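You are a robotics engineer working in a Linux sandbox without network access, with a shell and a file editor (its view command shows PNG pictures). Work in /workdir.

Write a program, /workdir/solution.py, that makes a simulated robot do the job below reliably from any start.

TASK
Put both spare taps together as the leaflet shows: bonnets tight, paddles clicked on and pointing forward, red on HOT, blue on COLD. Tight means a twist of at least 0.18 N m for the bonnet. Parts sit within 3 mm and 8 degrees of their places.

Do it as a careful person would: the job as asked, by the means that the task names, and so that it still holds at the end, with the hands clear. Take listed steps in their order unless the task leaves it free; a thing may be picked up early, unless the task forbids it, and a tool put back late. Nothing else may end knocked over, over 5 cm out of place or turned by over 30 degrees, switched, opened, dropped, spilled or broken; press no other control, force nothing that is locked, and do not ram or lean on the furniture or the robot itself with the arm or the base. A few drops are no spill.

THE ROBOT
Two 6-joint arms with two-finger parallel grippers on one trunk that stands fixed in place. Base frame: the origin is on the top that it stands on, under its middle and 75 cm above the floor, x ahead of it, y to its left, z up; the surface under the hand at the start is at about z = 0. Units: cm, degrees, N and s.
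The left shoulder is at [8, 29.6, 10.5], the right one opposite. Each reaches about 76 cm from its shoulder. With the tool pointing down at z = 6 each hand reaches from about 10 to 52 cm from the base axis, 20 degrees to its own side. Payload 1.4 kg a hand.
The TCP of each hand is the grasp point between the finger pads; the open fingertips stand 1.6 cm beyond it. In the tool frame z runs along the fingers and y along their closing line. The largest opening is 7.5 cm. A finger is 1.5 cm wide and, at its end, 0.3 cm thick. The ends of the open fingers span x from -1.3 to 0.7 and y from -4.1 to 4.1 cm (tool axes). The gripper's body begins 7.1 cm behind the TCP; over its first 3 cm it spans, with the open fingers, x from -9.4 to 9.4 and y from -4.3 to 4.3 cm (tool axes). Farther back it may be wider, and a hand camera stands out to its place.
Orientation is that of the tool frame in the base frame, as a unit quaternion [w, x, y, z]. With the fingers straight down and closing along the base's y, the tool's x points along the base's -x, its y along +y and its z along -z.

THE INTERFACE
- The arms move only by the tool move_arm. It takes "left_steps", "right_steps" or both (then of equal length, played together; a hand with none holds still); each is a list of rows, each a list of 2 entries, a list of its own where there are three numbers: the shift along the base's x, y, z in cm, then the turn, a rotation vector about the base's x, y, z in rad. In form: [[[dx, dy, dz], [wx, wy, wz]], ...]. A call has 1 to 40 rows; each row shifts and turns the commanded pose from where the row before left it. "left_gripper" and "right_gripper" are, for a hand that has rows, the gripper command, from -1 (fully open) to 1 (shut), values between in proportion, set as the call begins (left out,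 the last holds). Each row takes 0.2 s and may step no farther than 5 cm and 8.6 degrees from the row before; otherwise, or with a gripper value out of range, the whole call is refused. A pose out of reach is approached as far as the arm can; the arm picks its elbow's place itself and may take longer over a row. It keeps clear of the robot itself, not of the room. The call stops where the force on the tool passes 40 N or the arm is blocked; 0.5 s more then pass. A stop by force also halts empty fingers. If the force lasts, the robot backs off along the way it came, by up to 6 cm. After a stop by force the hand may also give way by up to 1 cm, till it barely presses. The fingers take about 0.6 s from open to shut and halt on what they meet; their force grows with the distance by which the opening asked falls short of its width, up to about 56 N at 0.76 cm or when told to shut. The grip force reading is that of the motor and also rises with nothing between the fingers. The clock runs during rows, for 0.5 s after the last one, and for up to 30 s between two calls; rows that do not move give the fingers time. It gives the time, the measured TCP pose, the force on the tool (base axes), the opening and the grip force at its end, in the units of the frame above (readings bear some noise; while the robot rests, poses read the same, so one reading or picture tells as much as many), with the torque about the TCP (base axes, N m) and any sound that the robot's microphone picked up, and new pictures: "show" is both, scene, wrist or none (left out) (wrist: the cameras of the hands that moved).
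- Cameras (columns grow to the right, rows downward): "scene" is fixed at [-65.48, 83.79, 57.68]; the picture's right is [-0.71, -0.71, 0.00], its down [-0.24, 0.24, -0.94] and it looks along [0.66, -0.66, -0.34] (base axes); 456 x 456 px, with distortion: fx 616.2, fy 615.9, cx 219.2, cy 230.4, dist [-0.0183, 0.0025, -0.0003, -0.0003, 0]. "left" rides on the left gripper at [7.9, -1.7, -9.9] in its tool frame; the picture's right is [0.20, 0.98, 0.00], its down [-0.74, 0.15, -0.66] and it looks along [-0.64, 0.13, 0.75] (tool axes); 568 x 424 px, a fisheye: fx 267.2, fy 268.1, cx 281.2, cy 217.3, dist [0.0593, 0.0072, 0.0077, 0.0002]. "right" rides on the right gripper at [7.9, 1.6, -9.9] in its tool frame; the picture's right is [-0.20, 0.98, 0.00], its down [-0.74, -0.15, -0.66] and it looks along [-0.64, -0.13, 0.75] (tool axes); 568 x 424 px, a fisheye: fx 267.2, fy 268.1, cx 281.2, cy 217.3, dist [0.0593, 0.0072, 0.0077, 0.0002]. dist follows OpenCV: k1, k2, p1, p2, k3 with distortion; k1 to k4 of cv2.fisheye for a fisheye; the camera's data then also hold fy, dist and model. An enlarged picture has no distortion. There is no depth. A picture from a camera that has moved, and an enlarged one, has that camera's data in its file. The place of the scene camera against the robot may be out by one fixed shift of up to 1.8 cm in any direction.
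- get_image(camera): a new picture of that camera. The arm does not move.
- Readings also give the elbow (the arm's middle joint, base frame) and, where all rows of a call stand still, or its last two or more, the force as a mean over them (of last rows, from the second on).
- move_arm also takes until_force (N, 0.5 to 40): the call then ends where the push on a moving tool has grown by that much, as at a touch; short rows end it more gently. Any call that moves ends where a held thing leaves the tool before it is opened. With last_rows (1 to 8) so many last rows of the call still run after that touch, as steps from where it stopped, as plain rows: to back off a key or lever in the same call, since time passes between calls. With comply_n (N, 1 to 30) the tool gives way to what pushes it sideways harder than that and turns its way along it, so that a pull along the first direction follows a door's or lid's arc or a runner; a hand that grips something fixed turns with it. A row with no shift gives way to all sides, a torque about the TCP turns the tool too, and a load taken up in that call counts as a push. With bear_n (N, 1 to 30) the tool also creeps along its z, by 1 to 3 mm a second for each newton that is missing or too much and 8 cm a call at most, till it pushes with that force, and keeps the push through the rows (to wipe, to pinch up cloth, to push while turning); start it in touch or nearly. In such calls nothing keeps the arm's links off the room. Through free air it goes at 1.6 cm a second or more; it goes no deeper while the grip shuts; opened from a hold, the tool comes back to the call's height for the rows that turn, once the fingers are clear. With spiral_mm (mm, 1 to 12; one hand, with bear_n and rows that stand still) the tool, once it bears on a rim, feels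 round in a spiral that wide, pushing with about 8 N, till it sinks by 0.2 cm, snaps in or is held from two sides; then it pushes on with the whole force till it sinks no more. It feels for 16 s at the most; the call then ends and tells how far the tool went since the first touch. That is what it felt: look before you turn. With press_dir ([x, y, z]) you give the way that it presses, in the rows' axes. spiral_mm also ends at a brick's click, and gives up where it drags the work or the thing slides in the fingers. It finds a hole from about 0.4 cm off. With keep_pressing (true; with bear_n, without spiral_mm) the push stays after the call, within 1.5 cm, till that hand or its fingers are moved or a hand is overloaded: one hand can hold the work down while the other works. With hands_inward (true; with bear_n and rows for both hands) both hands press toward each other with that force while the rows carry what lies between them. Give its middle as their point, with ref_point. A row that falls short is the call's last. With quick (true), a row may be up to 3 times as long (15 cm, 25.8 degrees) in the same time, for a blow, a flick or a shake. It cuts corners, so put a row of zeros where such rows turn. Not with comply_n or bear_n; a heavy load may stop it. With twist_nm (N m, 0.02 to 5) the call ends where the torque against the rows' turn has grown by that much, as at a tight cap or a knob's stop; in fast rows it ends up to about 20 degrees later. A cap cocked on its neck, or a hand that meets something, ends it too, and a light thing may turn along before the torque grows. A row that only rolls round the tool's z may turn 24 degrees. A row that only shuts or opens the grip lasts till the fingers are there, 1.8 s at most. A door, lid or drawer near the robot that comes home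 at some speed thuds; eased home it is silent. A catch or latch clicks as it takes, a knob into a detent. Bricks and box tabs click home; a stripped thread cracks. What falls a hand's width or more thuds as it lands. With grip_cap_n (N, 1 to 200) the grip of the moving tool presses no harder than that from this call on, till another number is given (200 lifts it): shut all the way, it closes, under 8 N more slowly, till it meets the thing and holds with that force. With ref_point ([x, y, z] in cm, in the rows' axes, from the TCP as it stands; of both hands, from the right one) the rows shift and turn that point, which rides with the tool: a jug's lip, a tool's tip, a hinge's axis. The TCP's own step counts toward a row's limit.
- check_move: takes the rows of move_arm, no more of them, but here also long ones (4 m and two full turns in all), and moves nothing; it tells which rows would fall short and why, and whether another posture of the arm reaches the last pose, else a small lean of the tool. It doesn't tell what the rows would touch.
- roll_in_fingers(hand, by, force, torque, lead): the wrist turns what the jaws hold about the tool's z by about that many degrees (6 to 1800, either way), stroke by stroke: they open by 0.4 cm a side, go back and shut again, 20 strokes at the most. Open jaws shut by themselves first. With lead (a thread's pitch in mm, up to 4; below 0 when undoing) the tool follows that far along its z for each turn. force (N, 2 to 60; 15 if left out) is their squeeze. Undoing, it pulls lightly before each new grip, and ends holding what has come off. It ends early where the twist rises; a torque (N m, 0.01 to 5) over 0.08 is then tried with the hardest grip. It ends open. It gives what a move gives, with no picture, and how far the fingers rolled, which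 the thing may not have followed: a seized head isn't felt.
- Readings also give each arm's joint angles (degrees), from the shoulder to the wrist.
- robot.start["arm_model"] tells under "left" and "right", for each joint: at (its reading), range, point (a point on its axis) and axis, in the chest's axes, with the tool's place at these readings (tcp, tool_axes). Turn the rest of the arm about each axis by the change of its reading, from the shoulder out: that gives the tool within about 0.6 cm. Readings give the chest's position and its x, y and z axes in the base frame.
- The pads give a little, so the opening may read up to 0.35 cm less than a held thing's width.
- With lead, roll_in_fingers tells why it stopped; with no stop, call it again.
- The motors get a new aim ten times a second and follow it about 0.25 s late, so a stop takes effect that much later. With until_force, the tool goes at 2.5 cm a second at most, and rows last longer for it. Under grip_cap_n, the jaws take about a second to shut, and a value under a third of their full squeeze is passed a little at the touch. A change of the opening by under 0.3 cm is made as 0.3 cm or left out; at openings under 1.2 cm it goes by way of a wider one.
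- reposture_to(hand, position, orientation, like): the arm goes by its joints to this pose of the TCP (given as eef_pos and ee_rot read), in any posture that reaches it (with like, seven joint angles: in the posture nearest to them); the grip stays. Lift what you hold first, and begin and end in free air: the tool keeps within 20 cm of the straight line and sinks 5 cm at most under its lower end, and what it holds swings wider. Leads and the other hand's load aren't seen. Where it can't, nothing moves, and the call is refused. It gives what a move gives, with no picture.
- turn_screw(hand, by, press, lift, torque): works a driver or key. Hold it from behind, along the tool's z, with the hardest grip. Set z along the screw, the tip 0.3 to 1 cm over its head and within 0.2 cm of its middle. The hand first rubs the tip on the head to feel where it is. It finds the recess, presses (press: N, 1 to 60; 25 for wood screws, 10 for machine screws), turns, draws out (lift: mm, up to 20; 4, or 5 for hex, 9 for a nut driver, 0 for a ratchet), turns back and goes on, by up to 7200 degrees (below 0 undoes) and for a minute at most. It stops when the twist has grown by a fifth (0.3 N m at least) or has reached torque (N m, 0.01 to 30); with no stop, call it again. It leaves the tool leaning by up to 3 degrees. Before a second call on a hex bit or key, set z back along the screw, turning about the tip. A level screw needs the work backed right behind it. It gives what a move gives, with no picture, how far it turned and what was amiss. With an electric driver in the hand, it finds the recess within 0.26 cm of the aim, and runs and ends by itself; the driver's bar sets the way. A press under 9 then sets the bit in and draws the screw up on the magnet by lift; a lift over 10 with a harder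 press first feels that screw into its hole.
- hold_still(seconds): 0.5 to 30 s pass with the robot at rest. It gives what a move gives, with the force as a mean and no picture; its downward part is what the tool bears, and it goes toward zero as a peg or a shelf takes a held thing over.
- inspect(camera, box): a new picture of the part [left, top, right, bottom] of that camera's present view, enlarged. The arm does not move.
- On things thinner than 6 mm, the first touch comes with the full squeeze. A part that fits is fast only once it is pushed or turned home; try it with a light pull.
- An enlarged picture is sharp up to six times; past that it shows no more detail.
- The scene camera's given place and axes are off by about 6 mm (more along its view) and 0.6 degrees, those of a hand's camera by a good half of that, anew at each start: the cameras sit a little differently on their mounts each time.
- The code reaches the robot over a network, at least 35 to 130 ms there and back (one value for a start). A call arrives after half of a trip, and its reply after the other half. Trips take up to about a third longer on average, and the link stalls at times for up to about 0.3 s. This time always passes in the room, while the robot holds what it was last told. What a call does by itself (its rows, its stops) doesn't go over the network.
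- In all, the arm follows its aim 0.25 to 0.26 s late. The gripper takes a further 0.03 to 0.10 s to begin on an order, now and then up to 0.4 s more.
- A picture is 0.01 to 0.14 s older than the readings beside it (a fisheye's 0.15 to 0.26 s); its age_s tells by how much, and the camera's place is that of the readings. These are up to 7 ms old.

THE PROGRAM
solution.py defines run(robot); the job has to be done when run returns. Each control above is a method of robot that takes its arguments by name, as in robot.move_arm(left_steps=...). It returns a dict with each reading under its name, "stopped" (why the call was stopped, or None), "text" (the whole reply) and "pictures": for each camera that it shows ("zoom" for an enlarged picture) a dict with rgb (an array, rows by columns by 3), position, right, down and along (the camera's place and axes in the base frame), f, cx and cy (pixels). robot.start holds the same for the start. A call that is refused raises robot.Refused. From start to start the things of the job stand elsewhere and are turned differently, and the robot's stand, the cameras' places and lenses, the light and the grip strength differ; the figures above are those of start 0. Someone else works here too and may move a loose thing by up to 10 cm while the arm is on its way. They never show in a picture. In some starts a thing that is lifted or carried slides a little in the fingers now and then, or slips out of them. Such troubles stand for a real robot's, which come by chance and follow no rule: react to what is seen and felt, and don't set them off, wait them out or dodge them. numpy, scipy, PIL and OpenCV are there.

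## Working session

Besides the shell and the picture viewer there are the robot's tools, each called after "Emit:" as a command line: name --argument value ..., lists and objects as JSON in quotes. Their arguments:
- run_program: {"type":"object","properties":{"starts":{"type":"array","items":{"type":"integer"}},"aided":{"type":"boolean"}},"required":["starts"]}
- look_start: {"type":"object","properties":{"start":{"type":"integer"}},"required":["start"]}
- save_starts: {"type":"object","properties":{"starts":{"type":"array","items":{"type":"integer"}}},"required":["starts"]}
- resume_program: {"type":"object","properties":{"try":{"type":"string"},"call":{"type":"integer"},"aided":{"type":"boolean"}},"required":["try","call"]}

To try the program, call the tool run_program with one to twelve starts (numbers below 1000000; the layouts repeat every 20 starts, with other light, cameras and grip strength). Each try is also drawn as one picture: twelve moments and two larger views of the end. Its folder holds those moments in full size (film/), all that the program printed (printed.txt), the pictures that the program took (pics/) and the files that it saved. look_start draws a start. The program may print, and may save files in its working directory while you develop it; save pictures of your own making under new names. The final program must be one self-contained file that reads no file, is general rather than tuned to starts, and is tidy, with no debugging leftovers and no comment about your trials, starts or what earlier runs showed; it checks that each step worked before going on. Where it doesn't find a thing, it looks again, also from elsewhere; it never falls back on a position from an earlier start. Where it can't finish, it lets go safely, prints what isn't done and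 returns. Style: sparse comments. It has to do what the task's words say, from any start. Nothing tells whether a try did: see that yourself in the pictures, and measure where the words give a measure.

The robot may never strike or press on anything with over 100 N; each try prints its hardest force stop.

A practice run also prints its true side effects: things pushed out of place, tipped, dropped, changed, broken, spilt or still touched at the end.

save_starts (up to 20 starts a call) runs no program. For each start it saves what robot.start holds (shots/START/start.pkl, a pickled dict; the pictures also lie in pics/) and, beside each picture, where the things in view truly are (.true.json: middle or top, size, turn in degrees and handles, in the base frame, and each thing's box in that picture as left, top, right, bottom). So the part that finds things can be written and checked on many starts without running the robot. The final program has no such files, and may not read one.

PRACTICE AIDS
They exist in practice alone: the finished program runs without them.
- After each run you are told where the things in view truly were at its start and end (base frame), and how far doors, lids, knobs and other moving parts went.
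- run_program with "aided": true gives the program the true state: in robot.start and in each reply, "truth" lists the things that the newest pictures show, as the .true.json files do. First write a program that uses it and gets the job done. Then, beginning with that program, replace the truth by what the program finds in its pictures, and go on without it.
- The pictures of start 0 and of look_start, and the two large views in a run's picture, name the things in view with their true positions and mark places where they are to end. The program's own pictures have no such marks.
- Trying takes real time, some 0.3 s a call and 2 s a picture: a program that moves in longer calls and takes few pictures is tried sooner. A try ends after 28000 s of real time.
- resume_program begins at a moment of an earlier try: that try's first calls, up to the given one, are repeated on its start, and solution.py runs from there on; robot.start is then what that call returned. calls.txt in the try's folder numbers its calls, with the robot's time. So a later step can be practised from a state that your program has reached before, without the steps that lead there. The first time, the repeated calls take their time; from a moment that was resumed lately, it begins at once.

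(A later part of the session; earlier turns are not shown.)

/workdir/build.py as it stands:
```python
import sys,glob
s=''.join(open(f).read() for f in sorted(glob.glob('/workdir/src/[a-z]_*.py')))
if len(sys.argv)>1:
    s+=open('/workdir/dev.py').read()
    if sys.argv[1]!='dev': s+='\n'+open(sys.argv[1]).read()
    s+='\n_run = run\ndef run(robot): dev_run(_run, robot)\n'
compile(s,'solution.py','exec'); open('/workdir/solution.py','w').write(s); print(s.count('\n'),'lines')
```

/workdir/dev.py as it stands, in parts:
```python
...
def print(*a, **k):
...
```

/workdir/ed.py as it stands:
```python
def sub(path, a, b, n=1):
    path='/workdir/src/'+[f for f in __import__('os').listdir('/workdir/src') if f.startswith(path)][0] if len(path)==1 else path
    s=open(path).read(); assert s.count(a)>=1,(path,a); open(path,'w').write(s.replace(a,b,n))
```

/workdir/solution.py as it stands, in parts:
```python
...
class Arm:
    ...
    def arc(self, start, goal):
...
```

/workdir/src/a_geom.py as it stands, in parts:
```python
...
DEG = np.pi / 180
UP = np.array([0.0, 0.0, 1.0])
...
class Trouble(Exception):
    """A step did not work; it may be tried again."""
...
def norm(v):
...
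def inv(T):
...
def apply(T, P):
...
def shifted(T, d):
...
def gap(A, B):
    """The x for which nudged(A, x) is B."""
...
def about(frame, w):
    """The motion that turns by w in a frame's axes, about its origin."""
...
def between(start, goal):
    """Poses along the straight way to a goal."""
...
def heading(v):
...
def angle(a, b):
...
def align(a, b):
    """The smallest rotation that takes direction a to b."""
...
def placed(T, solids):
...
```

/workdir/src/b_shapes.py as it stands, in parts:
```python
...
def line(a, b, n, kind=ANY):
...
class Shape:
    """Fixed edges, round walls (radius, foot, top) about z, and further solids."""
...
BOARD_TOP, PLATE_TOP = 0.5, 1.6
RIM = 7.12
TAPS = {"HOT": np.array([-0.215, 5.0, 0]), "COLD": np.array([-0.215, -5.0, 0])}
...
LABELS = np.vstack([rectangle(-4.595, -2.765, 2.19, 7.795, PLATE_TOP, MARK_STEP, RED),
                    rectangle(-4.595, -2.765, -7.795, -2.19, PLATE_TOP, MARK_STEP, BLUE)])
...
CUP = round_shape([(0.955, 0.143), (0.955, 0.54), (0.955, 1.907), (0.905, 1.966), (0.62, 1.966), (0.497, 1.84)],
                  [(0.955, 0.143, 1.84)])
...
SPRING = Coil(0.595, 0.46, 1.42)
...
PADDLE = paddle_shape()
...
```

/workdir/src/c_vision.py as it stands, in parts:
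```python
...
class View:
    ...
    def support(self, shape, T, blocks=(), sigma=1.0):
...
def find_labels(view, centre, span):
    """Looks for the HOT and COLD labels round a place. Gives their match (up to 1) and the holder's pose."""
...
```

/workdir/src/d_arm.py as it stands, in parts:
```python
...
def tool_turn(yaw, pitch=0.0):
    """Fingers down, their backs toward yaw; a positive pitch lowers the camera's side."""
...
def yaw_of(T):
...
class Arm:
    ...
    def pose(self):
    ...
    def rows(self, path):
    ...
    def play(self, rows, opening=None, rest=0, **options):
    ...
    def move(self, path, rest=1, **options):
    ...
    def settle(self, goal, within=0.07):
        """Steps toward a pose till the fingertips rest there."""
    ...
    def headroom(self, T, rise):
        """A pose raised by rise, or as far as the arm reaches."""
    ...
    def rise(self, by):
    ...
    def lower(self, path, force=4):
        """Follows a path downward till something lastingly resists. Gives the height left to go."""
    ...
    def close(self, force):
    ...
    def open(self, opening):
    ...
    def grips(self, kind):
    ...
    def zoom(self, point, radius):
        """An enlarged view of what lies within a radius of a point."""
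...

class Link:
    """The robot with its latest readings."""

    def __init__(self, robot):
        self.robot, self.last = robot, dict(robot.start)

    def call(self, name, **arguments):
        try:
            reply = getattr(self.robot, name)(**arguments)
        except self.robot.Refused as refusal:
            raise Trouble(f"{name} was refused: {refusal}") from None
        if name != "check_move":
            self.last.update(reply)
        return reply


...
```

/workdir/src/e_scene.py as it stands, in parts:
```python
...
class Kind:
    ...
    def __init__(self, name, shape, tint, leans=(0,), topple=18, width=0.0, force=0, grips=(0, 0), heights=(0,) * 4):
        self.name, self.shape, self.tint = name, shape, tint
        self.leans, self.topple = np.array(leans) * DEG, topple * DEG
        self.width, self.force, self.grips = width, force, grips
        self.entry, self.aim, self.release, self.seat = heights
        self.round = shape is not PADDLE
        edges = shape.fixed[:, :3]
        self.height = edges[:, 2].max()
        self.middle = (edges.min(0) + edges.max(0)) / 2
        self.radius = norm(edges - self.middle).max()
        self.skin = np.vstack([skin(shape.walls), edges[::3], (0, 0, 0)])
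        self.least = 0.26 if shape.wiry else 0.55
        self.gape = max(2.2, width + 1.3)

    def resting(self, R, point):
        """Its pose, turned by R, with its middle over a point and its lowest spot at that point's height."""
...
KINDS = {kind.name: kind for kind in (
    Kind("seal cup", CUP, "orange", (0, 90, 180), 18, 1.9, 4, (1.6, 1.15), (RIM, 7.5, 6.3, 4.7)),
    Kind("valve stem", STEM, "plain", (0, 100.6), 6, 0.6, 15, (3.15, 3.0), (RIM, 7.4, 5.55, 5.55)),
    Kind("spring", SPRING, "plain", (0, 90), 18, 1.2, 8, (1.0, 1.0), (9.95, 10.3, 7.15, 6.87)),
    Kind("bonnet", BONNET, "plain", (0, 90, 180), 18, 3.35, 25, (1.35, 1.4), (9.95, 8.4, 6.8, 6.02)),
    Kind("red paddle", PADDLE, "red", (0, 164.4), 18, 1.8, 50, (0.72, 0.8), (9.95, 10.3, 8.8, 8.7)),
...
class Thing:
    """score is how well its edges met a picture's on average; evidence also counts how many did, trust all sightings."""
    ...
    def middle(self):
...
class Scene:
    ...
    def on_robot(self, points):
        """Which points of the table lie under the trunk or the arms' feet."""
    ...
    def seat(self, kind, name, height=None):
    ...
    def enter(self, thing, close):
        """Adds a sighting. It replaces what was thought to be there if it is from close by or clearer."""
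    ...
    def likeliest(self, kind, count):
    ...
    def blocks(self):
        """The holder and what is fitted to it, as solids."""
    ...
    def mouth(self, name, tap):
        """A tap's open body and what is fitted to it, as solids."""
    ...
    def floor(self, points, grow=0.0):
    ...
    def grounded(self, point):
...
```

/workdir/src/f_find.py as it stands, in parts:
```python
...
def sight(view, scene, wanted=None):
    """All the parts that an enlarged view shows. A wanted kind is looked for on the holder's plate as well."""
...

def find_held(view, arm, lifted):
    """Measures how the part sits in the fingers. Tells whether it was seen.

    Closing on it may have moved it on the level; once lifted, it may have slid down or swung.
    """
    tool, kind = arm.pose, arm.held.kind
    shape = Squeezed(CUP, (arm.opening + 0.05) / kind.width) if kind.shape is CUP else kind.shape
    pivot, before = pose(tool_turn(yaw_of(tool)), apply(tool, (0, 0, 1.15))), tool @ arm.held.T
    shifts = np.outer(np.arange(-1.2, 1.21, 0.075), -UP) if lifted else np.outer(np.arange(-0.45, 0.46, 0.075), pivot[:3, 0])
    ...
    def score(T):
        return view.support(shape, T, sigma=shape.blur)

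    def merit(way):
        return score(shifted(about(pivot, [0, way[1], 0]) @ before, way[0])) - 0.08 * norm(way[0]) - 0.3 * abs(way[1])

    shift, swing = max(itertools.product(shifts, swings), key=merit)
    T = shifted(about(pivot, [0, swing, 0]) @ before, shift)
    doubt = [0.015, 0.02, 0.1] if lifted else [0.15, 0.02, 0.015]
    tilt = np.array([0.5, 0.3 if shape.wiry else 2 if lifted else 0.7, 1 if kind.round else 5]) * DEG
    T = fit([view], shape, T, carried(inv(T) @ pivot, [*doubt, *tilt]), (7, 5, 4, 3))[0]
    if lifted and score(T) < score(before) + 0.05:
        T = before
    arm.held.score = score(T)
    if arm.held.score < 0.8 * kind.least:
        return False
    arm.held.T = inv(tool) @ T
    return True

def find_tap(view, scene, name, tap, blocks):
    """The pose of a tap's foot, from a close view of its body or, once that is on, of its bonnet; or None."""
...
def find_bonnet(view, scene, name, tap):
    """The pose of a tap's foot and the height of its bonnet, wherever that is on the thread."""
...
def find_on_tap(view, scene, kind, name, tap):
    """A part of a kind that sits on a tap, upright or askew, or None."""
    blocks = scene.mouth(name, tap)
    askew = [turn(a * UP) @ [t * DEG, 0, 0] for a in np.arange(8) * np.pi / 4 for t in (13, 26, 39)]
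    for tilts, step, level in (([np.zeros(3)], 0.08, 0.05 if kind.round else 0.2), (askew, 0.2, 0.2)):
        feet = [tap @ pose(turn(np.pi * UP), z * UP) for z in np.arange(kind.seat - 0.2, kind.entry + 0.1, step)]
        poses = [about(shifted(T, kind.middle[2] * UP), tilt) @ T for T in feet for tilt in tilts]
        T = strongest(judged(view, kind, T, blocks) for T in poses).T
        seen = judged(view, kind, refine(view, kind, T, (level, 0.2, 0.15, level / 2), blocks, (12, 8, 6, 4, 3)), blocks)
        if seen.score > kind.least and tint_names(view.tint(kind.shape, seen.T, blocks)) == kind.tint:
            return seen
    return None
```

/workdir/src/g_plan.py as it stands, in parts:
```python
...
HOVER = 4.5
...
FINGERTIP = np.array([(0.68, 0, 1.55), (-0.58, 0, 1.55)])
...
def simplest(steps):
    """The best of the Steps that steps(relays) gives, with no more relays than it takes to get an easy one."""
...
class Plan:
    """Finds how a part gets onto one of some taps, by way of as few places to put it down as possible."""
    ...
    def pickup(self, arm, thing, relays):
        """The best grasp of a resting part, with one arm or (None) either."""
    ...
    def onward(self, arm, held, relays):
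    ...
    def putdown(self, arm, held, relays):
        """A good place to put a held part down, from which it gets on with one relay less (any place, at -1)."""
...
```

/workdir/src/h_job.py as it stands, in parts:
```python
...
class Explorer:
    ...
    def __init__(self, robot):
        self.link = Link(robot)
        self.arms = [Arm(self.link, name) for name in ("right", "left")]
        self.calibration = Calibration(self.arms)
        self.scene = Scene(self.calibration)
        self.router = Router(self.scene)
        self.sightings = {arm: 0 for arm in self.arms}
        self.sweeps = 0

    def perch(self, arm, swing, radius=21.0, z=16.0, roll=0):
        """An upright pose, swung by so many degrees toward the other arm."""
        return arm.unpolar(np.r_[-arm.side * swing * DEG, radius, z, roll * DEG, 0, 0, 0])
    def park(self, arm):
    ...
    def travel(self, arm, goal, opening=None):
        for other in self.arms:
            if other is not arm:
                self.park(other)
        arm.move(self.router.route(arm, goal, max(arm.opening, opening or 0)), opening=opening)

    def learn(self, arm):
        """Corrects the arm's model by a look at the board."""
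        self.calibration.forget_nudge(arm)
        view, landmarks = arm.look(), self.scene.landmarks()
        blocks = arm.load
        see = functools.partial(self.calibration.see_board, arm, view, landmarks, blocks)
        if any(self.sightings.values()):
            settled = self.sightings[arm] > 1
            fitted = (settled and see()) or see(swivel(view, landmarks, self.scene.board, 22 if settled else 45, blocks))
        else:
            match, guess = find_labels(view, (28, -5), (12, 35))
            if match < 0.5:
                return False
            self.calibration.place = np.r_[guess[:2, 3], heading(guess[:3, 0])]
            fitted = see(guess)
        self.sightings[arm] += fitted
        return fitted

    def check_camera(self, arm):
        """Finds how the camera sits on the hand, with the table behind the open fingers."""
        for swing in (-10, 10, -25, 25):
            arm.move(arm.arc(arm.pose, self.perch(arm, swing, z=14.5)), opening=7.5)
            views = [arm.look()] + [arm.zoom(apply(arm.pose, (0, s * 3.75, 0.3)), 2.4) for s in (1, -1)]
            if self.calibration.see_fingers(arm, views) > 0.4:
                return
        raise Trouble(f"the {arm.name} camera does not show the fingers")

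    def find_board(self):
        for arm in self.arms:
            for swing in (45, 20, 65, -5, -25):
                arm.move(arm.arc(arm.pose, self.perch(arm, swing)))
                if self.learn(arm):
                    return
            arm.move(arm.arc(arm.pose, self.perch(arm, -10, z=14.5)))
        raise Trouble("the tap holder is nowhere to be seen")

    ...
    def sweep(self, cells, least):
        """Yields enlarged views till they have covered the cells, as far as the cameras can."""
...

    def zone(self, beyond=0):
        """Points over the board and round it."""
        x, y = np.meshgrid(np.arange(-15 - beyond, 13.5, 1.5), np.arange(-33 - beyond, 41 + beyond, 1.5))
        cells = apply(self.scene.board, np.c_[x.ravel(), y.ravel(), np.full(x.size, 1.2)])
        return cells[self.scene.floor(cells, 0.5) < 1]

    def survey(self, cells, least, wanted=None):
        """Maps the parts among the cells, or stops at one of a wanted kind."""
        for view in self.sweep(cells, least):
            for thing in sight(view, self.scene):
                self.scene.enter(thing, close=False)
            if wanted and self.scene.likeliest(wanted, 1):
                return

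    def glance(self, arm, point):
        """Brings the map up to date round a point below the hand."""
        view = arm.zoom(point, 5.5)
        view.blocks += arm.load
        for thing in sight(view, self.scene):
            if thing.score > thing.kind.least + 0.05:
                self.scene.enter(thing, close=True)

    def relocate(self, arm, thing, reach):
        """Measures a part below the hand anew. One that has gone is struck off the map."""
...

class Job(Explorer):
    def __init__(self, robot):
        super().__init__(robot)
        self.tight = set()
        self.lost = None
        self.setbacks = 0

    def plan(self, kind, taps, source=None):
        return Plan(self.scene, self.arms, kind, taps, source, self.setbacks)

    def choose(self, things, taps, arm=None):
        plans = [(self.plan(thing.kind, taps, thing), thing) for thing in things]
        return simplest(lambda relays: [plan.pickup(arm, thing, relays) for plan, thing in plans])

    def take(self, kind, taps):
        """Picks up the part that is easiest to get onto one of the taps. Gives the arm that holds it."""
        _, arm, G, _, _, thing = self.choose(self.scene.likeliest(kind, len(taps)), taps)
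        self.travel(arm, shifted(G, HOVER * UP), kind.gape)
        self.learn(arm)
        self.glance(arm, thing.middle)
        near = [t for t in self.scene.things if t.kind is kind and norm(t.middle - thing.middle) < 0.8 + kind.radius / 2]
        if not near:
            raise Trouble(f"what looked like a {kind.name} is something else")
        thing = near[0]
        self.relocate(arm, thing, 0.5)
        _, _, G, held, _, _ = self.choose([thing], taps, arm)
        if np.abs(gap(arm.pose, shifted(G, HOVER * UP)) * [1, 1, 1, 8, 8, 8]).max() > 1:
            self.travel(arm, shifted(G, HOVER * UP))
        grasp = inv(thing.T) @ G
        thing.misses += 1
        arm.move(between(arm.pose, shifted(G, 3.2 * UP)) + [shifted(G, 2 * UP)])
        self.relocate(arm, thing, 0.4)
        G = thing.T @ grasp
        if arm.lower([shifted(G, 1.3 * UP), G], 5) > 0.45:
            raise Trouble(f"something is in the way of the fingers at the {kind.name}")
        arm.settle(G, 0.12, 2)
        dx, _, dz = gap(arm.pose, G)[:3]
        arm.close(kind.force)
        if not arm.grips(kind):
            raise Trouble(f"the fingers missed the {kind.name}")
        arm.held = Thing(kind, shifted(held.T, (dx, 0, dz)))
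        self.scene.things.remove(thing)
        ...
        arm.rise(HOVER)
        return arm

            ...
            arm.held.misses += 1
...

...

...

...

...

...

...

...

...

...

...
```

```bash
cd /workdir && python3 - <<'E'
from ed import sub
sub('f','''    for tilts, step, level in (([np.zeros(3)], 0.08, 0.05 if kind.round else 0.2), (askew, 0.2, 0.2)):''','''    for tilts, step, level, least in (([np.zeros(3)], 0.08, 0.05 if kind.round else 0.2, kind.least), (askew, 0.2, 0.2, 0.55)):''')
sub('f','if seen.score > kind.least and tint_names','if seen.score > least and tint_names')
s=open('src/h_job.py').read()
s=s.replace('''        self.sweeps = 0

''','''        self.sweeps = 0
        self.lost = None  # where a part that has gone missing was last

''',1)
s=s.replace('''max(arm.opening, opening or 0)), opening=opening)''','''max(arm.opening, opening or 0)), rest=2, opening=opening)''')
s=s.replace('''        self.sightings[arm] += fitted
        return fitted
''','''        self.sightings[arm] += fitted
        self.follow_holder(view, blocks)
        return fitted

    def follow_holder(self, view, blocks):
        """Finds the holder anew if its labels are not where they were."""
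        labels, holder = Shape([LABELS]), self.scene.holder
        agreement = view.agreement(labels, holder, blocks + self.scene.blocks()[1:])
        if len(agreement) > 90 and agreement.mean() < 0.3:
            match, guess = find_labels(view, holder[:2, 3], (12, 12))
            if match > 0.5:
                T = fit([view], labels, guess, [0.5, 0.5, 0.001, 0.001, 0.001, 0.05], (6, 4, 3, 2), blocks)[0]
                self.scene.holder_on_board = inv(self.scene.board) @ T
''')
s=s.replace('''            arm.move(arm.arc(arm.pose, self.perch(arm, swing, z=14.5)), opening=7.5)''','''            arm.move(arm.arc(arm.pose, self.perch(arm, swing, z=14.5)), rest=2, opening=7.5)''')
s=s.replace('''                arm.move(arm.arc(arm.pose, self.perch(arm, swing)))''','''                arm.move(arm.arc(arm.pose, self.perch(arm, swing)), rest=2)''')
s=s.replace('''        for arm in self.arms:
            self.check_camera(arm)
        self.find_board()
''','''        if not any(self.sightings.values()):
            for arm in self.arms:
                self.check_camera(arm)
            self.find_board()
''')
a=s.index('    def zone('); b=s.index('    def glance(')
s=s[:a]+'''    def zone(self, beyond=0):
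        """Points a little above the board and the table round it."""
        x, y = np.meshgrid(np.arange(-15 - beyond, 13.5, 1.5), np.arange(-33 - beyond, 41 + beyond, 1.5))
        cells = apply(self.scene.board, np.c_[x.ravel(), y.ravel(), np.zeros(x.size)])
        cells[:, 2] = self.scene.floor(cells) + 0.8
        return cells[~self.scene.on_robot(cells) & ((cells[:, 2] < PLATE_TOP) | (beyond > 0))]

    def survey(self, cells, least, wanted=None, count=0):
        """Maps the parts among the cells, or stops when it knows of so many of a wanted kind."""
        for view in self.sweep(cells, least):
            for thing in sight(view, self.scene, wanted):
                self.scene.enter(thing, close=False)
            if wanted and len(self.scene.likeliest(wanted, count)) == count:
                return

'''+s[b:]
s=s[:s.index('class Job(')]+'''class Job(Explorer):
    def __init__(self, robot):
        super().__init__(robot)
        self.tight = set()
        self.setbacks = 0

    def lacking(self, kind):
        taps = {"red paddle": ["HOT"], "blue paddle": ["COLD"]}.get(kind.name, TAPS)
        return [name for name in taps if kind not in self.scene.fitted[name]]

    def plan(self, kind, source=None):
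        return Plan(self.scene, self.arms, kind, self.lacking(kind), source, self.setbacks)

    def choose(self, things, arm=None):
        plans = [(self.plan(thing.kind, thing), thing) for thing in things]
        try:
            return simplest(lambda relays: [plan.pickup(arm, thing, relays) for plan, thing in plans])
        except Trouble:
            for thing in things:
                thing.misses += 2
            raise

    def take(self, kind):
        """Picks up the part of a kind that is easiest to get onto a tap."""
        _, arm, G, _, _, thing = self.choose(self.scene.likeliest(kind, len(self.lacking(kind))))
        self.travel(arm, shifted(G, HOVER * UP), kind.gape)
        self.learn(arm)
        self.glance(arm, thing.middle)
        near = [t for t in self.scene.things if t.kind is kind and norm(t.middle - thing.middle) < 0.8 + kind.radius / 2]
        if not near:
            raise Trouble(f"what looked like a {kind.name} is something else")
        thing = near[0]
        self.relocate(arm, thing, 0.5)
        _, _, G, held, _, _ = self.choose([thing], arm)
        if np.abs(gap(arm.pose, shifted(G, HOVER * UP)) * [1, 1, 1, 8, 8, 8]).max() > 1:
            self.travel(arm, shifted(G, HOVER * UP))
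            self.learn(arm)
        grasp = inv(thing.T) @ G
        thing.misses += 1
        arm.move(between(arm.pose, shifted(G, 3.2 * UP)) + [shifted(G, 2 * UP)])
        self.relocate(arm, thing, 0.4)
        self.grasp(arm, thing.T @ grasp, held)
        self.scene.things.remove(thing)
        self.lift(arm)

    def reach_down(self, arm, G, kind):
        """Lowers the open fingers round a part and shuts them. Gives how the tool then stands off its aim."""
        if arm.lower([shifted(G, 1.3 * UP), G], 5) > 0.45:
            raise Trouble(f"something is in the way of the fingers at the {kind.name}")
        arm.settle(G, 0.12)
        miss = gap(arm.pose, G)
        arm.close(kind.force)
        if not arm.grips(kind):
            raise Trouble(f"the fingers missed the {kind.name}")
        return miss

    def grasp(self, arm, G, held):
        dx, _, dz = self.reach_down(arm, G, held.kind)[:3]
        arm.held = Thing(held.kind, shifted(held.T, (dx, 0, dz)))

    def lift(self, arm):
        find_held(arm.eye_load(), arm, lifted=False)
        arm.rise(HOVER)

    def put_down(self, step):
        arm, kind, T = step.arm, step.held.kind, step.G @ step.held.T
        spot = self.scene.grounded(apply(T, kind.middle))
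        self.travel(arm, shifted(step.G, HOVER * UP))
        self.learn(arm)
        self.glance(arm, spot)
        if any(norm((t.middle - spot)[:2]) < t.kind.radius / 2 + kind.radius + 0.5 for t in self.scene.things):
            raise Trouble(f"the place for the {kind.name} is taken")
        find_held(arm.eye_load(), arm, lifted=True)
        G = T @ inv(arm.held.T)
        if not arm.grips(kind) or arm.lower([shifted(G, 3 * UP), shifted(G, 0.8 * UP), shifted(G, -0.15 * UP)], 3) > 1.5:
            raise Trouble(f"the {kind.name} could not be put down")
        arm.open(kind.gape)
        if abs(T[2, 2]) > 0.9 and kind.round:
            T = kind.resting(align(T[:3, 2], UP * T[2, 2]) @ T[:3, :3], spot)
        self.scene.enter(Thing(kind, T, evidence=200), close=True)
        arm.rise(HOVER)

    def sight_tap(self, arm, name, tap):
        """Measures the held part and the tap below it in one view. Gives the tap's pose."""
        kind = arm.held.kind
        low, high = apply(tap, 5.8 * UP), apply(arm.pose @ arm.held.T, kind.middle * [1, 1, 2])
        view = arm.zoom((low + high) / 2, 0.36 * norm(high - low) + 1.6)
        if not (arm.grips(kind) and find_held(view, arm, lifted=True)):
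            arm.held.misses += 2
            raise Trouble(f"the {kind.name} does not sit in the fingers as it should")
        tap = find_tap(view, self.scene, name, shifted(tap, -tap[2, 3] * UP), arm.load)
        if tap is None:
            raise Trouble(f"the {name} tap is not to be seen")
        return tap

    def insert(self, step):
        """Brings the held part over its tap, by sight, lowers it till it is guided, and lets go."""
        arm, kind, name = step.arm, step.held.kind, step.tap
        turned = (inv(self.scene.tap(name)) @ step.G @ step.held.T)[:3, :3]
        # A hand's camera is least sure of depth, so further tries go a little nearer and farther.
        aside = (0, 0.15, -0.15)[arm.held.misses % 3] * tool_turn(yaw_of(step.G))[:, 0]

        def over(height):
            return shifted(tap @ pose(turned, height * UP) @ inv(arm.held.T), aside)

        def guided():
            T = inv(tap) @ arm.pose @ arm.held.T
            return T[2, 3] < kind.release + 0.35 and angle(T[:3, 2], UP) < 10 * DEG

        tap = self.scene.tap(name)
        start = over(kind.entry + 0.7)
        self.travel(arm, arm.headroom(start, 1.2) if kind.round else shifted(start, 3.0 * arm.side * start[:3, 1]))
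        self.learn(arm)
        tap = self.sight_tap(arm, name, self.scene.tap(name))
        arm.move(arm.line(over(kind.entry + 0.45)) + [over(kind.aim)])
        arm.settle(over(kind.aim))
        for tolerance in (0.055, 0.07, 0.085, 0.1) if kind.round else ():
            tap = self.sight_tap(arm, name, tap)
            miss = gap(over(kind.aim) @ arm.held.T, arm.pose @ arm.held.T)
            if norm(miss[:2]) < tolerance and norm(miss[3:5]) < 2 * DEG:
                break
            arm.move(arm.line(over(kind.aim)))
        goal = over(kind.release - 0.2)
        arm.lower([over(kind.aim - 0.25), shifted(goal, max(0, RIM + 0.15 - apply(goal, FINGERTIP)[:, 2].min()) * UP)])
        for _ in range(2):
            if kind.firm and not guided():
                arm.play([], rest=3, bear_n=8, spiral_mm=3.5, press_dir=[0, 0, -1])
        find_held(arm.eye_load(), arm, lifted=True, blocks=self.scene.mouth(name, tap))
        if not guided():
            arm.held.misses += 1
            raise Trouble(f"the {kind.name} did not go onto the {name} tap")
        if not kind.round:
            self.click(arm)
        self.lost = tap[:3, 3]
        arm.open(kind.gape)
        arm.rise(max(2.5, kind.entry + 0.7 - kind.release))
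        if not self.check_tap(arm, kind, name):
            raise Trouble(f"the {kind.name} is not on the {name} tap")

    def click(self, arm):
        """Presses a paddle till it snaps on, and tries it with a light pull."""
        for force in (20, 30):
            heard = arm.move([shifted(arm.pose, -d * UP) for d in np.arange(0.3, 2.2, 0.3)], rest=0, until_force=force).get("heard")
            low = arm.pose
            arm.move([shifted(low, d * UP) for d in np.arange(0.2, 1.3, 0.2)], rest=0, until_force=10)
            if arm.pose[2, 3] < low[2, 3] + 0.6 and ("snap" in str(heard) or force > 20):
                return
        arm.held.misses += 1
        raise Trouble("the paddle did not click on")

    def check_tap(self, arm, kind, name):
        """Looks for a part on the tap below the hand. Books it if it sits well, else takes it off again."""
        tap = self.scene.tap(name)
        view = arm.zoom(apply(tap, (-kind.middle[0], 0, 7.8 + (not kind.round))), kind.radius + 1.4)
        found = find_tap(view, self.scene, name, tap, placed(self.scene.seat(kind, name, kind.release), kind.shape.solids))
        tap = found if found is not None and kind.round else tap
        seen = find_on_tap(view, self.scene, kind, name, tap)
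        if seen is None:
            return False
        self.lost = None
        if (inv(tap) @ seen.T)[2, 3] < kind.release + 0.4 and angle(seen.T[:3, 2], UP) < 10 * DEG:
            self.scene.fitted[name].append(kind)
            return True
        R = tool_turn(yaw_of(arm.pose))
        G = pose(R, apply(seen.T, kind.grips[0] * UP) - 1.15 * R[:, 2])
        G = shifted(G, max(0, RIM + 0.15 - apply(G, FINGERTIP)[:, 2].min()) * UP)
        self.lost = tap[:3, 3]
        self.grasp(arm, G, Thing(kind, pose(align(R.T @ seen.T[:3, 2], R.T @ seen.T[:3, 2] * [1, 0, 1])) @ inv(G) @ seen.T))
        self.lost, arm.held.misses = None, 3
        self.lift(arm)
        return True

    def visit(self, name, kind, roll=0.0):
        """Brings the nearer hand over a tap, opened for a kind of part. Gives its arm."""
        foot = self.scene.tap(name)[:3, 3]
        arm = min(self.arms, key=lambda arm: norm(foot - arm.base))
        self.travel(arm, arm.headroom(pose(tool_turn(heading(foot - arm.base) + roll), foot + 10.5 * UP), 2.0), kind.gape)
        self.learn(arm)
        return arm

    def screw(self, name):
        """Turns a bonnet down its thread, stroke by stroke, and tightens it."""
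        kind = KINDS["bonnet"]
        arm = self.visit(name, kind, 100 * DEG)
        swing = heading(self.scene.tap(name)[:3, 3] - arm.base)

        def measure():
            return find_bonnet(arm.zoom(apply(tap, 7.4 * UP), 2.9), self.scene, name, tap)

        def grasp(roll):
            return pose(tool_turn(swing + roll * DEG), apply(tap, (height + 2.6) * UP))

        def stroke(degrees, step, sink=0.0):
            n = int(abs(degrees) / step) + 1
            return [shifted(about(tap, -degrees * t * DEG * UP) @ arm.pose, -sink * t * UP) for t in np.arange(1, n + 1) / n]

        tap = self.scene.tap(name)
        tap, height = measure()
        arm.lower([shifted(grasp(100), 1.8 * UP), grasp(100)], 6)
        for _ in range(9):
            tap, height = measure()
            arm.settle(grasp(100), 0.08)
            arm.close(kind.force)
            if not arm.grips(kind):
                raise Trouble(f"the fingers missed the {name} bonnet")
            if height > 6.62:
                stopped = arm.move(stroke(200, 7), rest=0, bear_n=6, twist_nm=0.25)["stopped"]
            else:
                stopped = arm.move(stroke(200, 7, 0.16), rest=0, twist_nm=0.15)["stopped"]
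            arm.open(kind.gape)
            arm.move(arm.arc(arm.pose, grasp(40 if stopped else 100)))
            if stopped:
                break
        else:
            raise Trouble(f"the {name} bonnet does not run home")
        tap, height = measure()
        arm.settle(grasp(40), 0.08)
        arm.close(45)
        if height > kind.seat + 0.2:
            arm.move(stroke(-60, 7))
            raise Trouble(f"the {name} bonnet binds above its seat")
        stops = [bool(arm.move(stroke(45, 2.5), rest=0, twist_nm=0.45)["stopped"]) for _ in range(2)]
        arm.open(kind.gape)
        arm.rise(3.5)
        if not all(stops):
            raise Trouble(f"the {name} bonnet is not tight yet")
        self.tight.add(name)

    def search(self, kind):
        """Looks for a missing part round where it was last; if none is left on the map, all over."""
        taps, cells = self.lacking(kind), self.zone(9)
        lost, self.lost = self.lost, None
        if len(self.scene.likeliest(kind, 2)) >= len(taps):
            return
        if lost is not None:
            for name in taps:
                if norm((self.scene.tap(name)[:3, 3] - lost)[:2]) < 4 and self.check_tap(self.visit(name, kind), kind, name):
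                    return
            self.survey(cells[norm((cells - lost)[:, :2]) < 15], 5, kind, len(taps))
        if not self.scene.likeliest(kind, 1):
            self.survey(cells, 4, kind, 1)
        if not self.scene.likeliest(kind, 1):
            if not any(self.check_tap(self.visit(name, kind), kind, name) for name in taps):
                for thing in self.scene.things:
                    thing.misses = 0
                raise Trouble(f"no {kind.name} is to be had")

    def fit(self, kind):
        """Gets one more part of a kind onto a tap."""
        lacking = self.lacking(kind)
        for _ in range(14):
            arm = next((arm for arm in self.arms if arm.held), None)
            if arm:
                plan = self.plan(kind)
                step = simplest(lambda relays: [plan.onward(arm, arm.held, relays if arm.held.misses < 3 and relays < 3 else -1)])
                (self.insert if step.tap else self.put_down)(step)
            elif self.lost is not None or not self.scene.likeliest(kind, 1):
                self.search(kind)
            else:
                self.take(kind)
            if self.lacking(kind) != lacking:
                return
        raise Trouble(f"the {kind.name} does not get to a tap")

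    def recover(self):
        """Frees the hands after a step went wrong. A part that is still held stays so."""
        for arm in self.arms:
            if arm.held:
                arm.play([], rest=5)
                if not arm.grips(arm.held.kind):
                    self.lost, arm.held = arm.pose[:3, 3], None
            if arm.shut and not arm.held:
                arm.open(arm.opening + 1.3)
            if arm.pose[2, 3] < 12:
                arm.play(arm.rows(arm.line(arm.headroom(arm.pose, HOVER))))

    def insist(self, action, *arguments):
        for self.setbacks in range(12):
            try:
                if self.setbacks:
                    self.recover()
                return action(*arguments)
            except Trouble as trouble:
                print(f"{trouble}; trying again")
        raise Trouble("too many setbacks")

    def assemble(self):
        self.insist(self.calibrate)
        self.insist(self.survey, self.zone(), 8)
        for kind in KINDS.values():
            while self.lacking(kind):
                self.insist(self.fit, kind)
                for name in TAPS:
                    if KINDS["bonnet"] in self.scene.fitted[name] and name not in self.tight:
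                        self.insist(self.screw, name)

    def leave(self):
        """Puts down whatever is still held and takes the hands away."""
        self.recover()
        for arm in self.arms:
            if arm.held:
                plan = Plan(self.scene, self.arms, arm.held.kind, TAPS, setbacks=self.setbacks)
                self.put_down(simplest(lambda relays: [plan.putdown(arm, arm.held, -1)]))
            self.park(arm)

    def undone(self):
        missing = [f"{kind.name} on {name}" for kind in KINDS.values() for name in self.lacking(kind)]
        return missing + [f"bonnet tight on {name}" for name in TAPS if name not in self.tight]


def run(robot):
    job = Job(robot)
    for stage in (job.assemble, functools.partial(job.insist, job.leave)):
        try:
            stage()
        except Trouble as trouble:
            print(f"giving up: {trouble}")
    print("not done: " + ", ".join(job.undone()) if job.undone() else "both taps are put together")
'''
open('src/h_job.py','w').write(s)
sub('d','''

class Link:''','''
    def eye_load(self):
        return self.zoom(apply(self.pose, self.held.middle), self.held.kind.radius + 0.9)


class Link:''')
sub('e','''        self.round = shape is not PADDLE
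''','''        self.round, self.firm = shape is not PADDLE, shape not in (CUP, SPRING)
''')
sub('f','def find_held(view, arm, lifted):','def find_held(view, arm, lifted, blocks=()):')
sub('f','view.support(shape, T, sigma=shape.blur)','view.support(shape, T, blocks, shape.blur)')
sub('f','[*doubt, *tilt]), (7, 5, 4, 3))[0]','[*doubt, *tilt]), (7, 5, 4, 3), blocks)[0]')
E
python3 build.py
```

```text
1971 lines
```

```bash
cd /workdir; ls; wc -l src/*.py dev.py; cat dev.py; cat build.py
```

```text
base0.py
build.py
calls.py
crop.py
dev.py
ed.py
exp
fake.py
lay.py
lib.py
mf.py
mt.py
old
ov.py
pics
runs
sh.py
shots
shz.py
solution.py
src
start0
survey.py
sv.pkl
svl.py
t10.py
t11.py
t12.py
t13.py
t14.py
t15.py
t16.py
t17.py
t18.py
t19.py
t20.py
t21.py
t22.py
t23.py
t24.py
t25.py
t26.py
t27.py
t28.py
t29.py
t3.py
t30.py
t31.py
t4.py
t5.py
t6.py
t7.py
t8.py
t9.py
tools.py
v
   149 src/a_geom.py
   160 src/b_shapes.py
   219 src/c_vision.py
   356 src/d_arm.py
   179 src/e_scene.py
   204 src/f_find.py
   229 src/g_plan.py
   475 src/h_job.py
   132 dev.py
  2103 total

# ---------------------------------------------------------------- DEV
import pickle, time, traceback
np.set_printoptions(precision=2, suppress=True, linewidth=200)
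LOG = []
TRACE = open("trace.txt", "w")
NOW = {"t": 0.0, "calls": 0, "job": None}
def say(*a):
    TRACE.write(f"[{len(LOG) - 1} c{NOW['calls']} {NOW['t']:.0f}s] " + " ".join(f"{x:.2f}" if isinstance(x, float) else str(x) for x in a) + "\n"); TRACE.flush()
_print = print
def print(*a, **k):
    say("PRINT", *a); _print(f"{NOW['t']:.0f}s", *[str(x)[:90] for x in a], **k)
def _pack(reply):
    r = dict(reply); pics = {}
    for k, p in (r.get("pictures") or {}).items():
        p = dict(p); p["png"] = cv2.imencode(".png", np.ascontiguousarray(p.pop("rgb")), [cv2.IMWRITE_PNG_COMPRESSION, 1])[1]; pics[k] = p
    r["pictures"] = pics
    return r
_call = Link.call
def _logged(self, name, **k):
    if not LOG: LOG.append(("start", {}, _pack(self.robot.start)))
    NOW["calls"] += 1
    try:
        r = _call(self, name, **k)
    except Trouble as e:
        LOG.append(("refused", k, {"why": str(e), "pictures": {}})); say("REFUSED", e); raise
    LOG.append((name, k, _pack(r)))
    NOW["t"] = self.last["time_s"]
    if r.get("stopped") or r.get("heard"): say("  stop/heard:", str(r.get("stopped"))[:70], r.get("heard"))
    return r
Link.call = _logged
def note(tag, **k):
    LOG.append(("note", dict(k, tag=tag), {"pictures": {}}))
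_view = Arm.view
def _noted(self, picture, T=None):
    v = _view(self, picture, T)
    if picture is not self.lens:
        v.index = len(LOG) - 1
        LOG[-1][2]["view"] = dict(arm=self.name, T=v.T.copy(), tool=self.pose, x=self.x.copy(), opening=self.opening, q=self.joints, read=self.read_pose, t=self.link.last['time_s'], held=self.held and (self.held.kind.name, self.held.T.copy()), state=NOW["job"] and _state(NOW["job"], False), drawn=[])
    return v
Arm.view = _noted
def _draw(view, name, T):
    LOG[view.index][2]["view"]["drawn"].append((name, T.copy()))
_see = Calibration.see_board
def _seen(self, arm, view, shape, blocks=(), guess=None):
    before = view.T.copy(); ok = _see(self, arm, view, shape, blocks, guess)
    e = gap(before @ inv(arm.mount()), arm.pose); ag = view.agreement(shape, self.board, blocks)
    LOG[view.index][2]["view"].update(T=view.T.copy(), tool=arm.pose, x=arm.x.copy(), board=self.board, ok=ok, moved=e, support=ag.mean(), n=len(ag))
    say("  board", view.index, arm.name, ok, float(ag.mean()), len(ag), "moved mm/deg", e[:3] * 10, e[3:] / DEG)
    return ok
Calibration.see_board = _seen
def _pack_thing(t): return t and (t.kind.name, t.T.copy(), t.score, t.evidence, t.trust, t.misses)
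def _unpack_thing(p):
    if not p: return None
    t = Thing(KINDS[p[0]], p[1], p[2], p[3]); t.trust, t.misses = p[4:]; return t
def _state(job, full=True):
    s = dict(place=job.calibration.place.copy(), things=[_pack_thing(t) for t in job.scene.things], fitted={n: [k.name for k in l] for n, l in job.scene.fitted.items()}, hob=job.scene.holder_on_board.copy())
    if full:
        s.update(x=[a.x for a in job.arms], held=[_pack_thing(a.held) for a in job.arms], shut=[a.shut for a in job.arms], P=job.calibration.P, tight=job.tight, calls=NOW["calls"],
                 last={k: v for k, v in job.link.last.items() if k != "pictures"}, start=NOW["start"], sweeps=job.sweeps)
    return s
def _restore(job, s):
    job.calibration.place = s["place"]; job.scene.things = [_unpack_thing(t) for t in s["things"]]; job.scene.holder_on_board = s["hob"]
    job.scene.fitted = {n: [KINDS[k] for k in l] for n, l in s["fitted"].items()}
    if "x" in s:
        job.calibration.P = s["P"]; job.tight = s["tight"]; job.sweeps = s["sweeps"]; job.link.last.update(s["last"]); NOW["calls"] = s["calls"]
        for a, x, h, sh in zip(job.arms, s["x"], s["held"], s["shut"]): a.x, a.held, a.shut = x, _unpack_thing(h), sh; job.sightings[a] = 5
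def _lean(T): return round(float(angle(T[:3, 2], UP) / DEG))
def _desc(t): return t and f"{t.kind.name} {t.middle} lean {_lean(t.T)} yaw {heading(t.T[:3, 0] if abs(t.T[2, 2]) > .5 else t.T[:3, 2]) / DEG:.0f} sc {t.score:.2f}"
def _wrap(owner, name, before=None, after=None):
    f = owner[name] if isinstance(owner, dict) else getattr(owner, name)
    def g(*a, **k):
        if before: before(*a, **k)
        r = f(*a, **k)
        if after: after(r, *a, **k)
        return r
    if isinstance(owner, dict): owner[name] = g
    else: setattr(owner, name, g)
_G = globals()
def _ck(job, action, *a):
    NOW["job"] = job; pickle.dump(_state(job), open(f"ck{NOW['calls']}.pkl", "wb")); say("==== insist", action.__name__, [getattr(x, "name", x) for x in a if not isinstance(x, np.ndarray)])
_wrap(Job, "insist", _ck)
_wrap(Job, "survey", None, lambda r, job, *a, **k: [say("  map", _desc(t), "trust", round(t.trust)) for t in job.scene.things])
def _step(s): return f"{s.arm.name} cost {s.cost:.1f} G {s.G[:3, 3]} yaw {yaw_of(s.G) / DEG:.0f} pitch {pitch_of(s.G) / DEG:.0f} {s.tap or ''}"
_wrap(Job, "choose", None, lambda r, *a, **k: say(" choose", _step(r), _desc(r.source)))
_wrap(Job, "insert", lambda job, step: say(" insert", _step(step)))
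_wrap(Job, "put_down", lambda job, step: say(" put_down", _step(step)))
_wrap(Job, "recover", lambda job: say(" recover"))
_wrap(Job, "search", lambda job, kind, *a: say(" search", kind.name))
def _after_relocate(r, view, scene, thing, reach):
    say("  relocate", view.index, _desc(r), r and (r.middle - thing.middle) * 10); _draw(view, thing.kind.name, (r or thing).T)
_wrap(_G, "relocate", None, _after_relocate)
def _after_sight(r, view, scene):
    for t in r: _draw(view, t.kind.name, t.T)
    say("  sight", view.index, "; ".join(f"{t.kind.name} {t.score:.2f}" for t in r))
_wrap(_G, "sight", None, _after_sight)
def _before_held(view, arm, *a, **k): NOW["held"] = arm.held.T.copy()
def _after_held(r, view, arm, *a, **k):
    T = arm.held.T; d = gap(pose(p=apply(NOW["held"], arm.held.kind.middle)) @ pose(NOW["held"][:3, :3]), pose(p=arm.held.middle) @ pose(T[:3, :3]))
    say("  held", view.index, r, float(arm.held.score), "open", arm.opening, "mid", arm.held.middle, "moved", (arm.held.middle - apply(NOW["held"], arm.held.kind.middle)) * 10, rotvec(T[:3, :3] @ NOW["held"][:3, :3].T) / DEG); _draw(view, arm.held.kind.name, arm.pose @ T)
_wrap(_G, "find_held", _before_held, _after_held)
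def _after_tap(r, view, scene, name, tap, *a):
    arm = next(a for a in NOW["job"].arms if a.name == LOG[view.index][2]["view"]["arm"])
    say("  tap", view.index, name, "moved", (r - tap)[:3, 3] * 10, "part", arm.held and (inv(r) @ arm.pose @ arm.held.T)[:3, 3] * 10, "lean", arm.held and (arm.pose @ arm.held.T)[:2, 2] / DEG); _draw(view, "tap", r)
_wrap(_G, "find_tap", None, _after_tap)
def _after_bonnet(r, view, scene, name, tap):
    say("  bonnet", view.index, name, "moved", (r[0] - tap)[:3, 3] * 10, "height", float(r[1])); _draw(view, "tap", r[0]); _draw(view, "bonnet", shifted(r[0], r[1] * UP))
_wrap(_G, "find_bonnet", None, _after_bonnet)
def _after_on(r, view, scene, kind, name, tap):
    say("  on_tap", view.index, r and (r.T[:3, 3], round(r.score, 2), "yaw", round(heading(-r.T[:3, 0]) / DEG, 1)))
    if r: _draw(view, kind.name, tap @ r.T)
_wrap(_G, "find_on_tap", None, _after_on)
_wrap(Arm, "lower", None, lambda r, arm, *a, **k: say("  lower left", float(r), "z", float(arm.pose[2, 3]), "F", arm.reading("contact_force")))
_wrap(Arm, "close", None, lambda r, arm, *a, **k: say("  close", arm.opening, arm.reading("finger_force"), "F", arm.reading("contact_force")))
def resume(robot, path):
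    s = pickle.load(open(path, "rb")); NOW["start"] = s["start"]
    class R: start = s["start"]
    job = Job(R); job.link.robot = robot; _restore(job, s); NOW["job"] = job
    LOG.append(("start", {}, _pack(s["start"])))
    job.calibrate = lambda: None; first = job.survey
    def survey(*a, **k): job.survey = first
    if s["things"] or any(s["fitted"].values()): job.survey = survey
    return job
def dev_run(body, robot):
    t0 = time.time(); c0 = time.process_time(); NOW["start"] = robot.start
    try:
        body(robot)
    except Exception:
        say(traceback.format_exc()); _print(traceback.format_exc()[-600:])
    finally:
        print("real", round(time.time() - t0), "cpu", round(time.process_time() - c0), "calls", NOW["calls"])
        pickle.dump(LOG, open("log.pkl", "wb"))
import sys,glob
s=''.join(open(f).read() for f in sorted(glob.glob('/workdir/src/[a-z]_*.py')))
if len(sys.argv)>1:
    s+=open('/workdir/dev.py').read()
    if sys.argv[1]!='dev': s+='\n'+open(sys.argv[1]).read()
    s+='\n_run = run\ndef run(robot): dev_run(_run, robot)\n'
compile(s,'solution.py','exec'); open('/workdir/solution.py','w').write(s); print(s.count('\n'),'lines')
```

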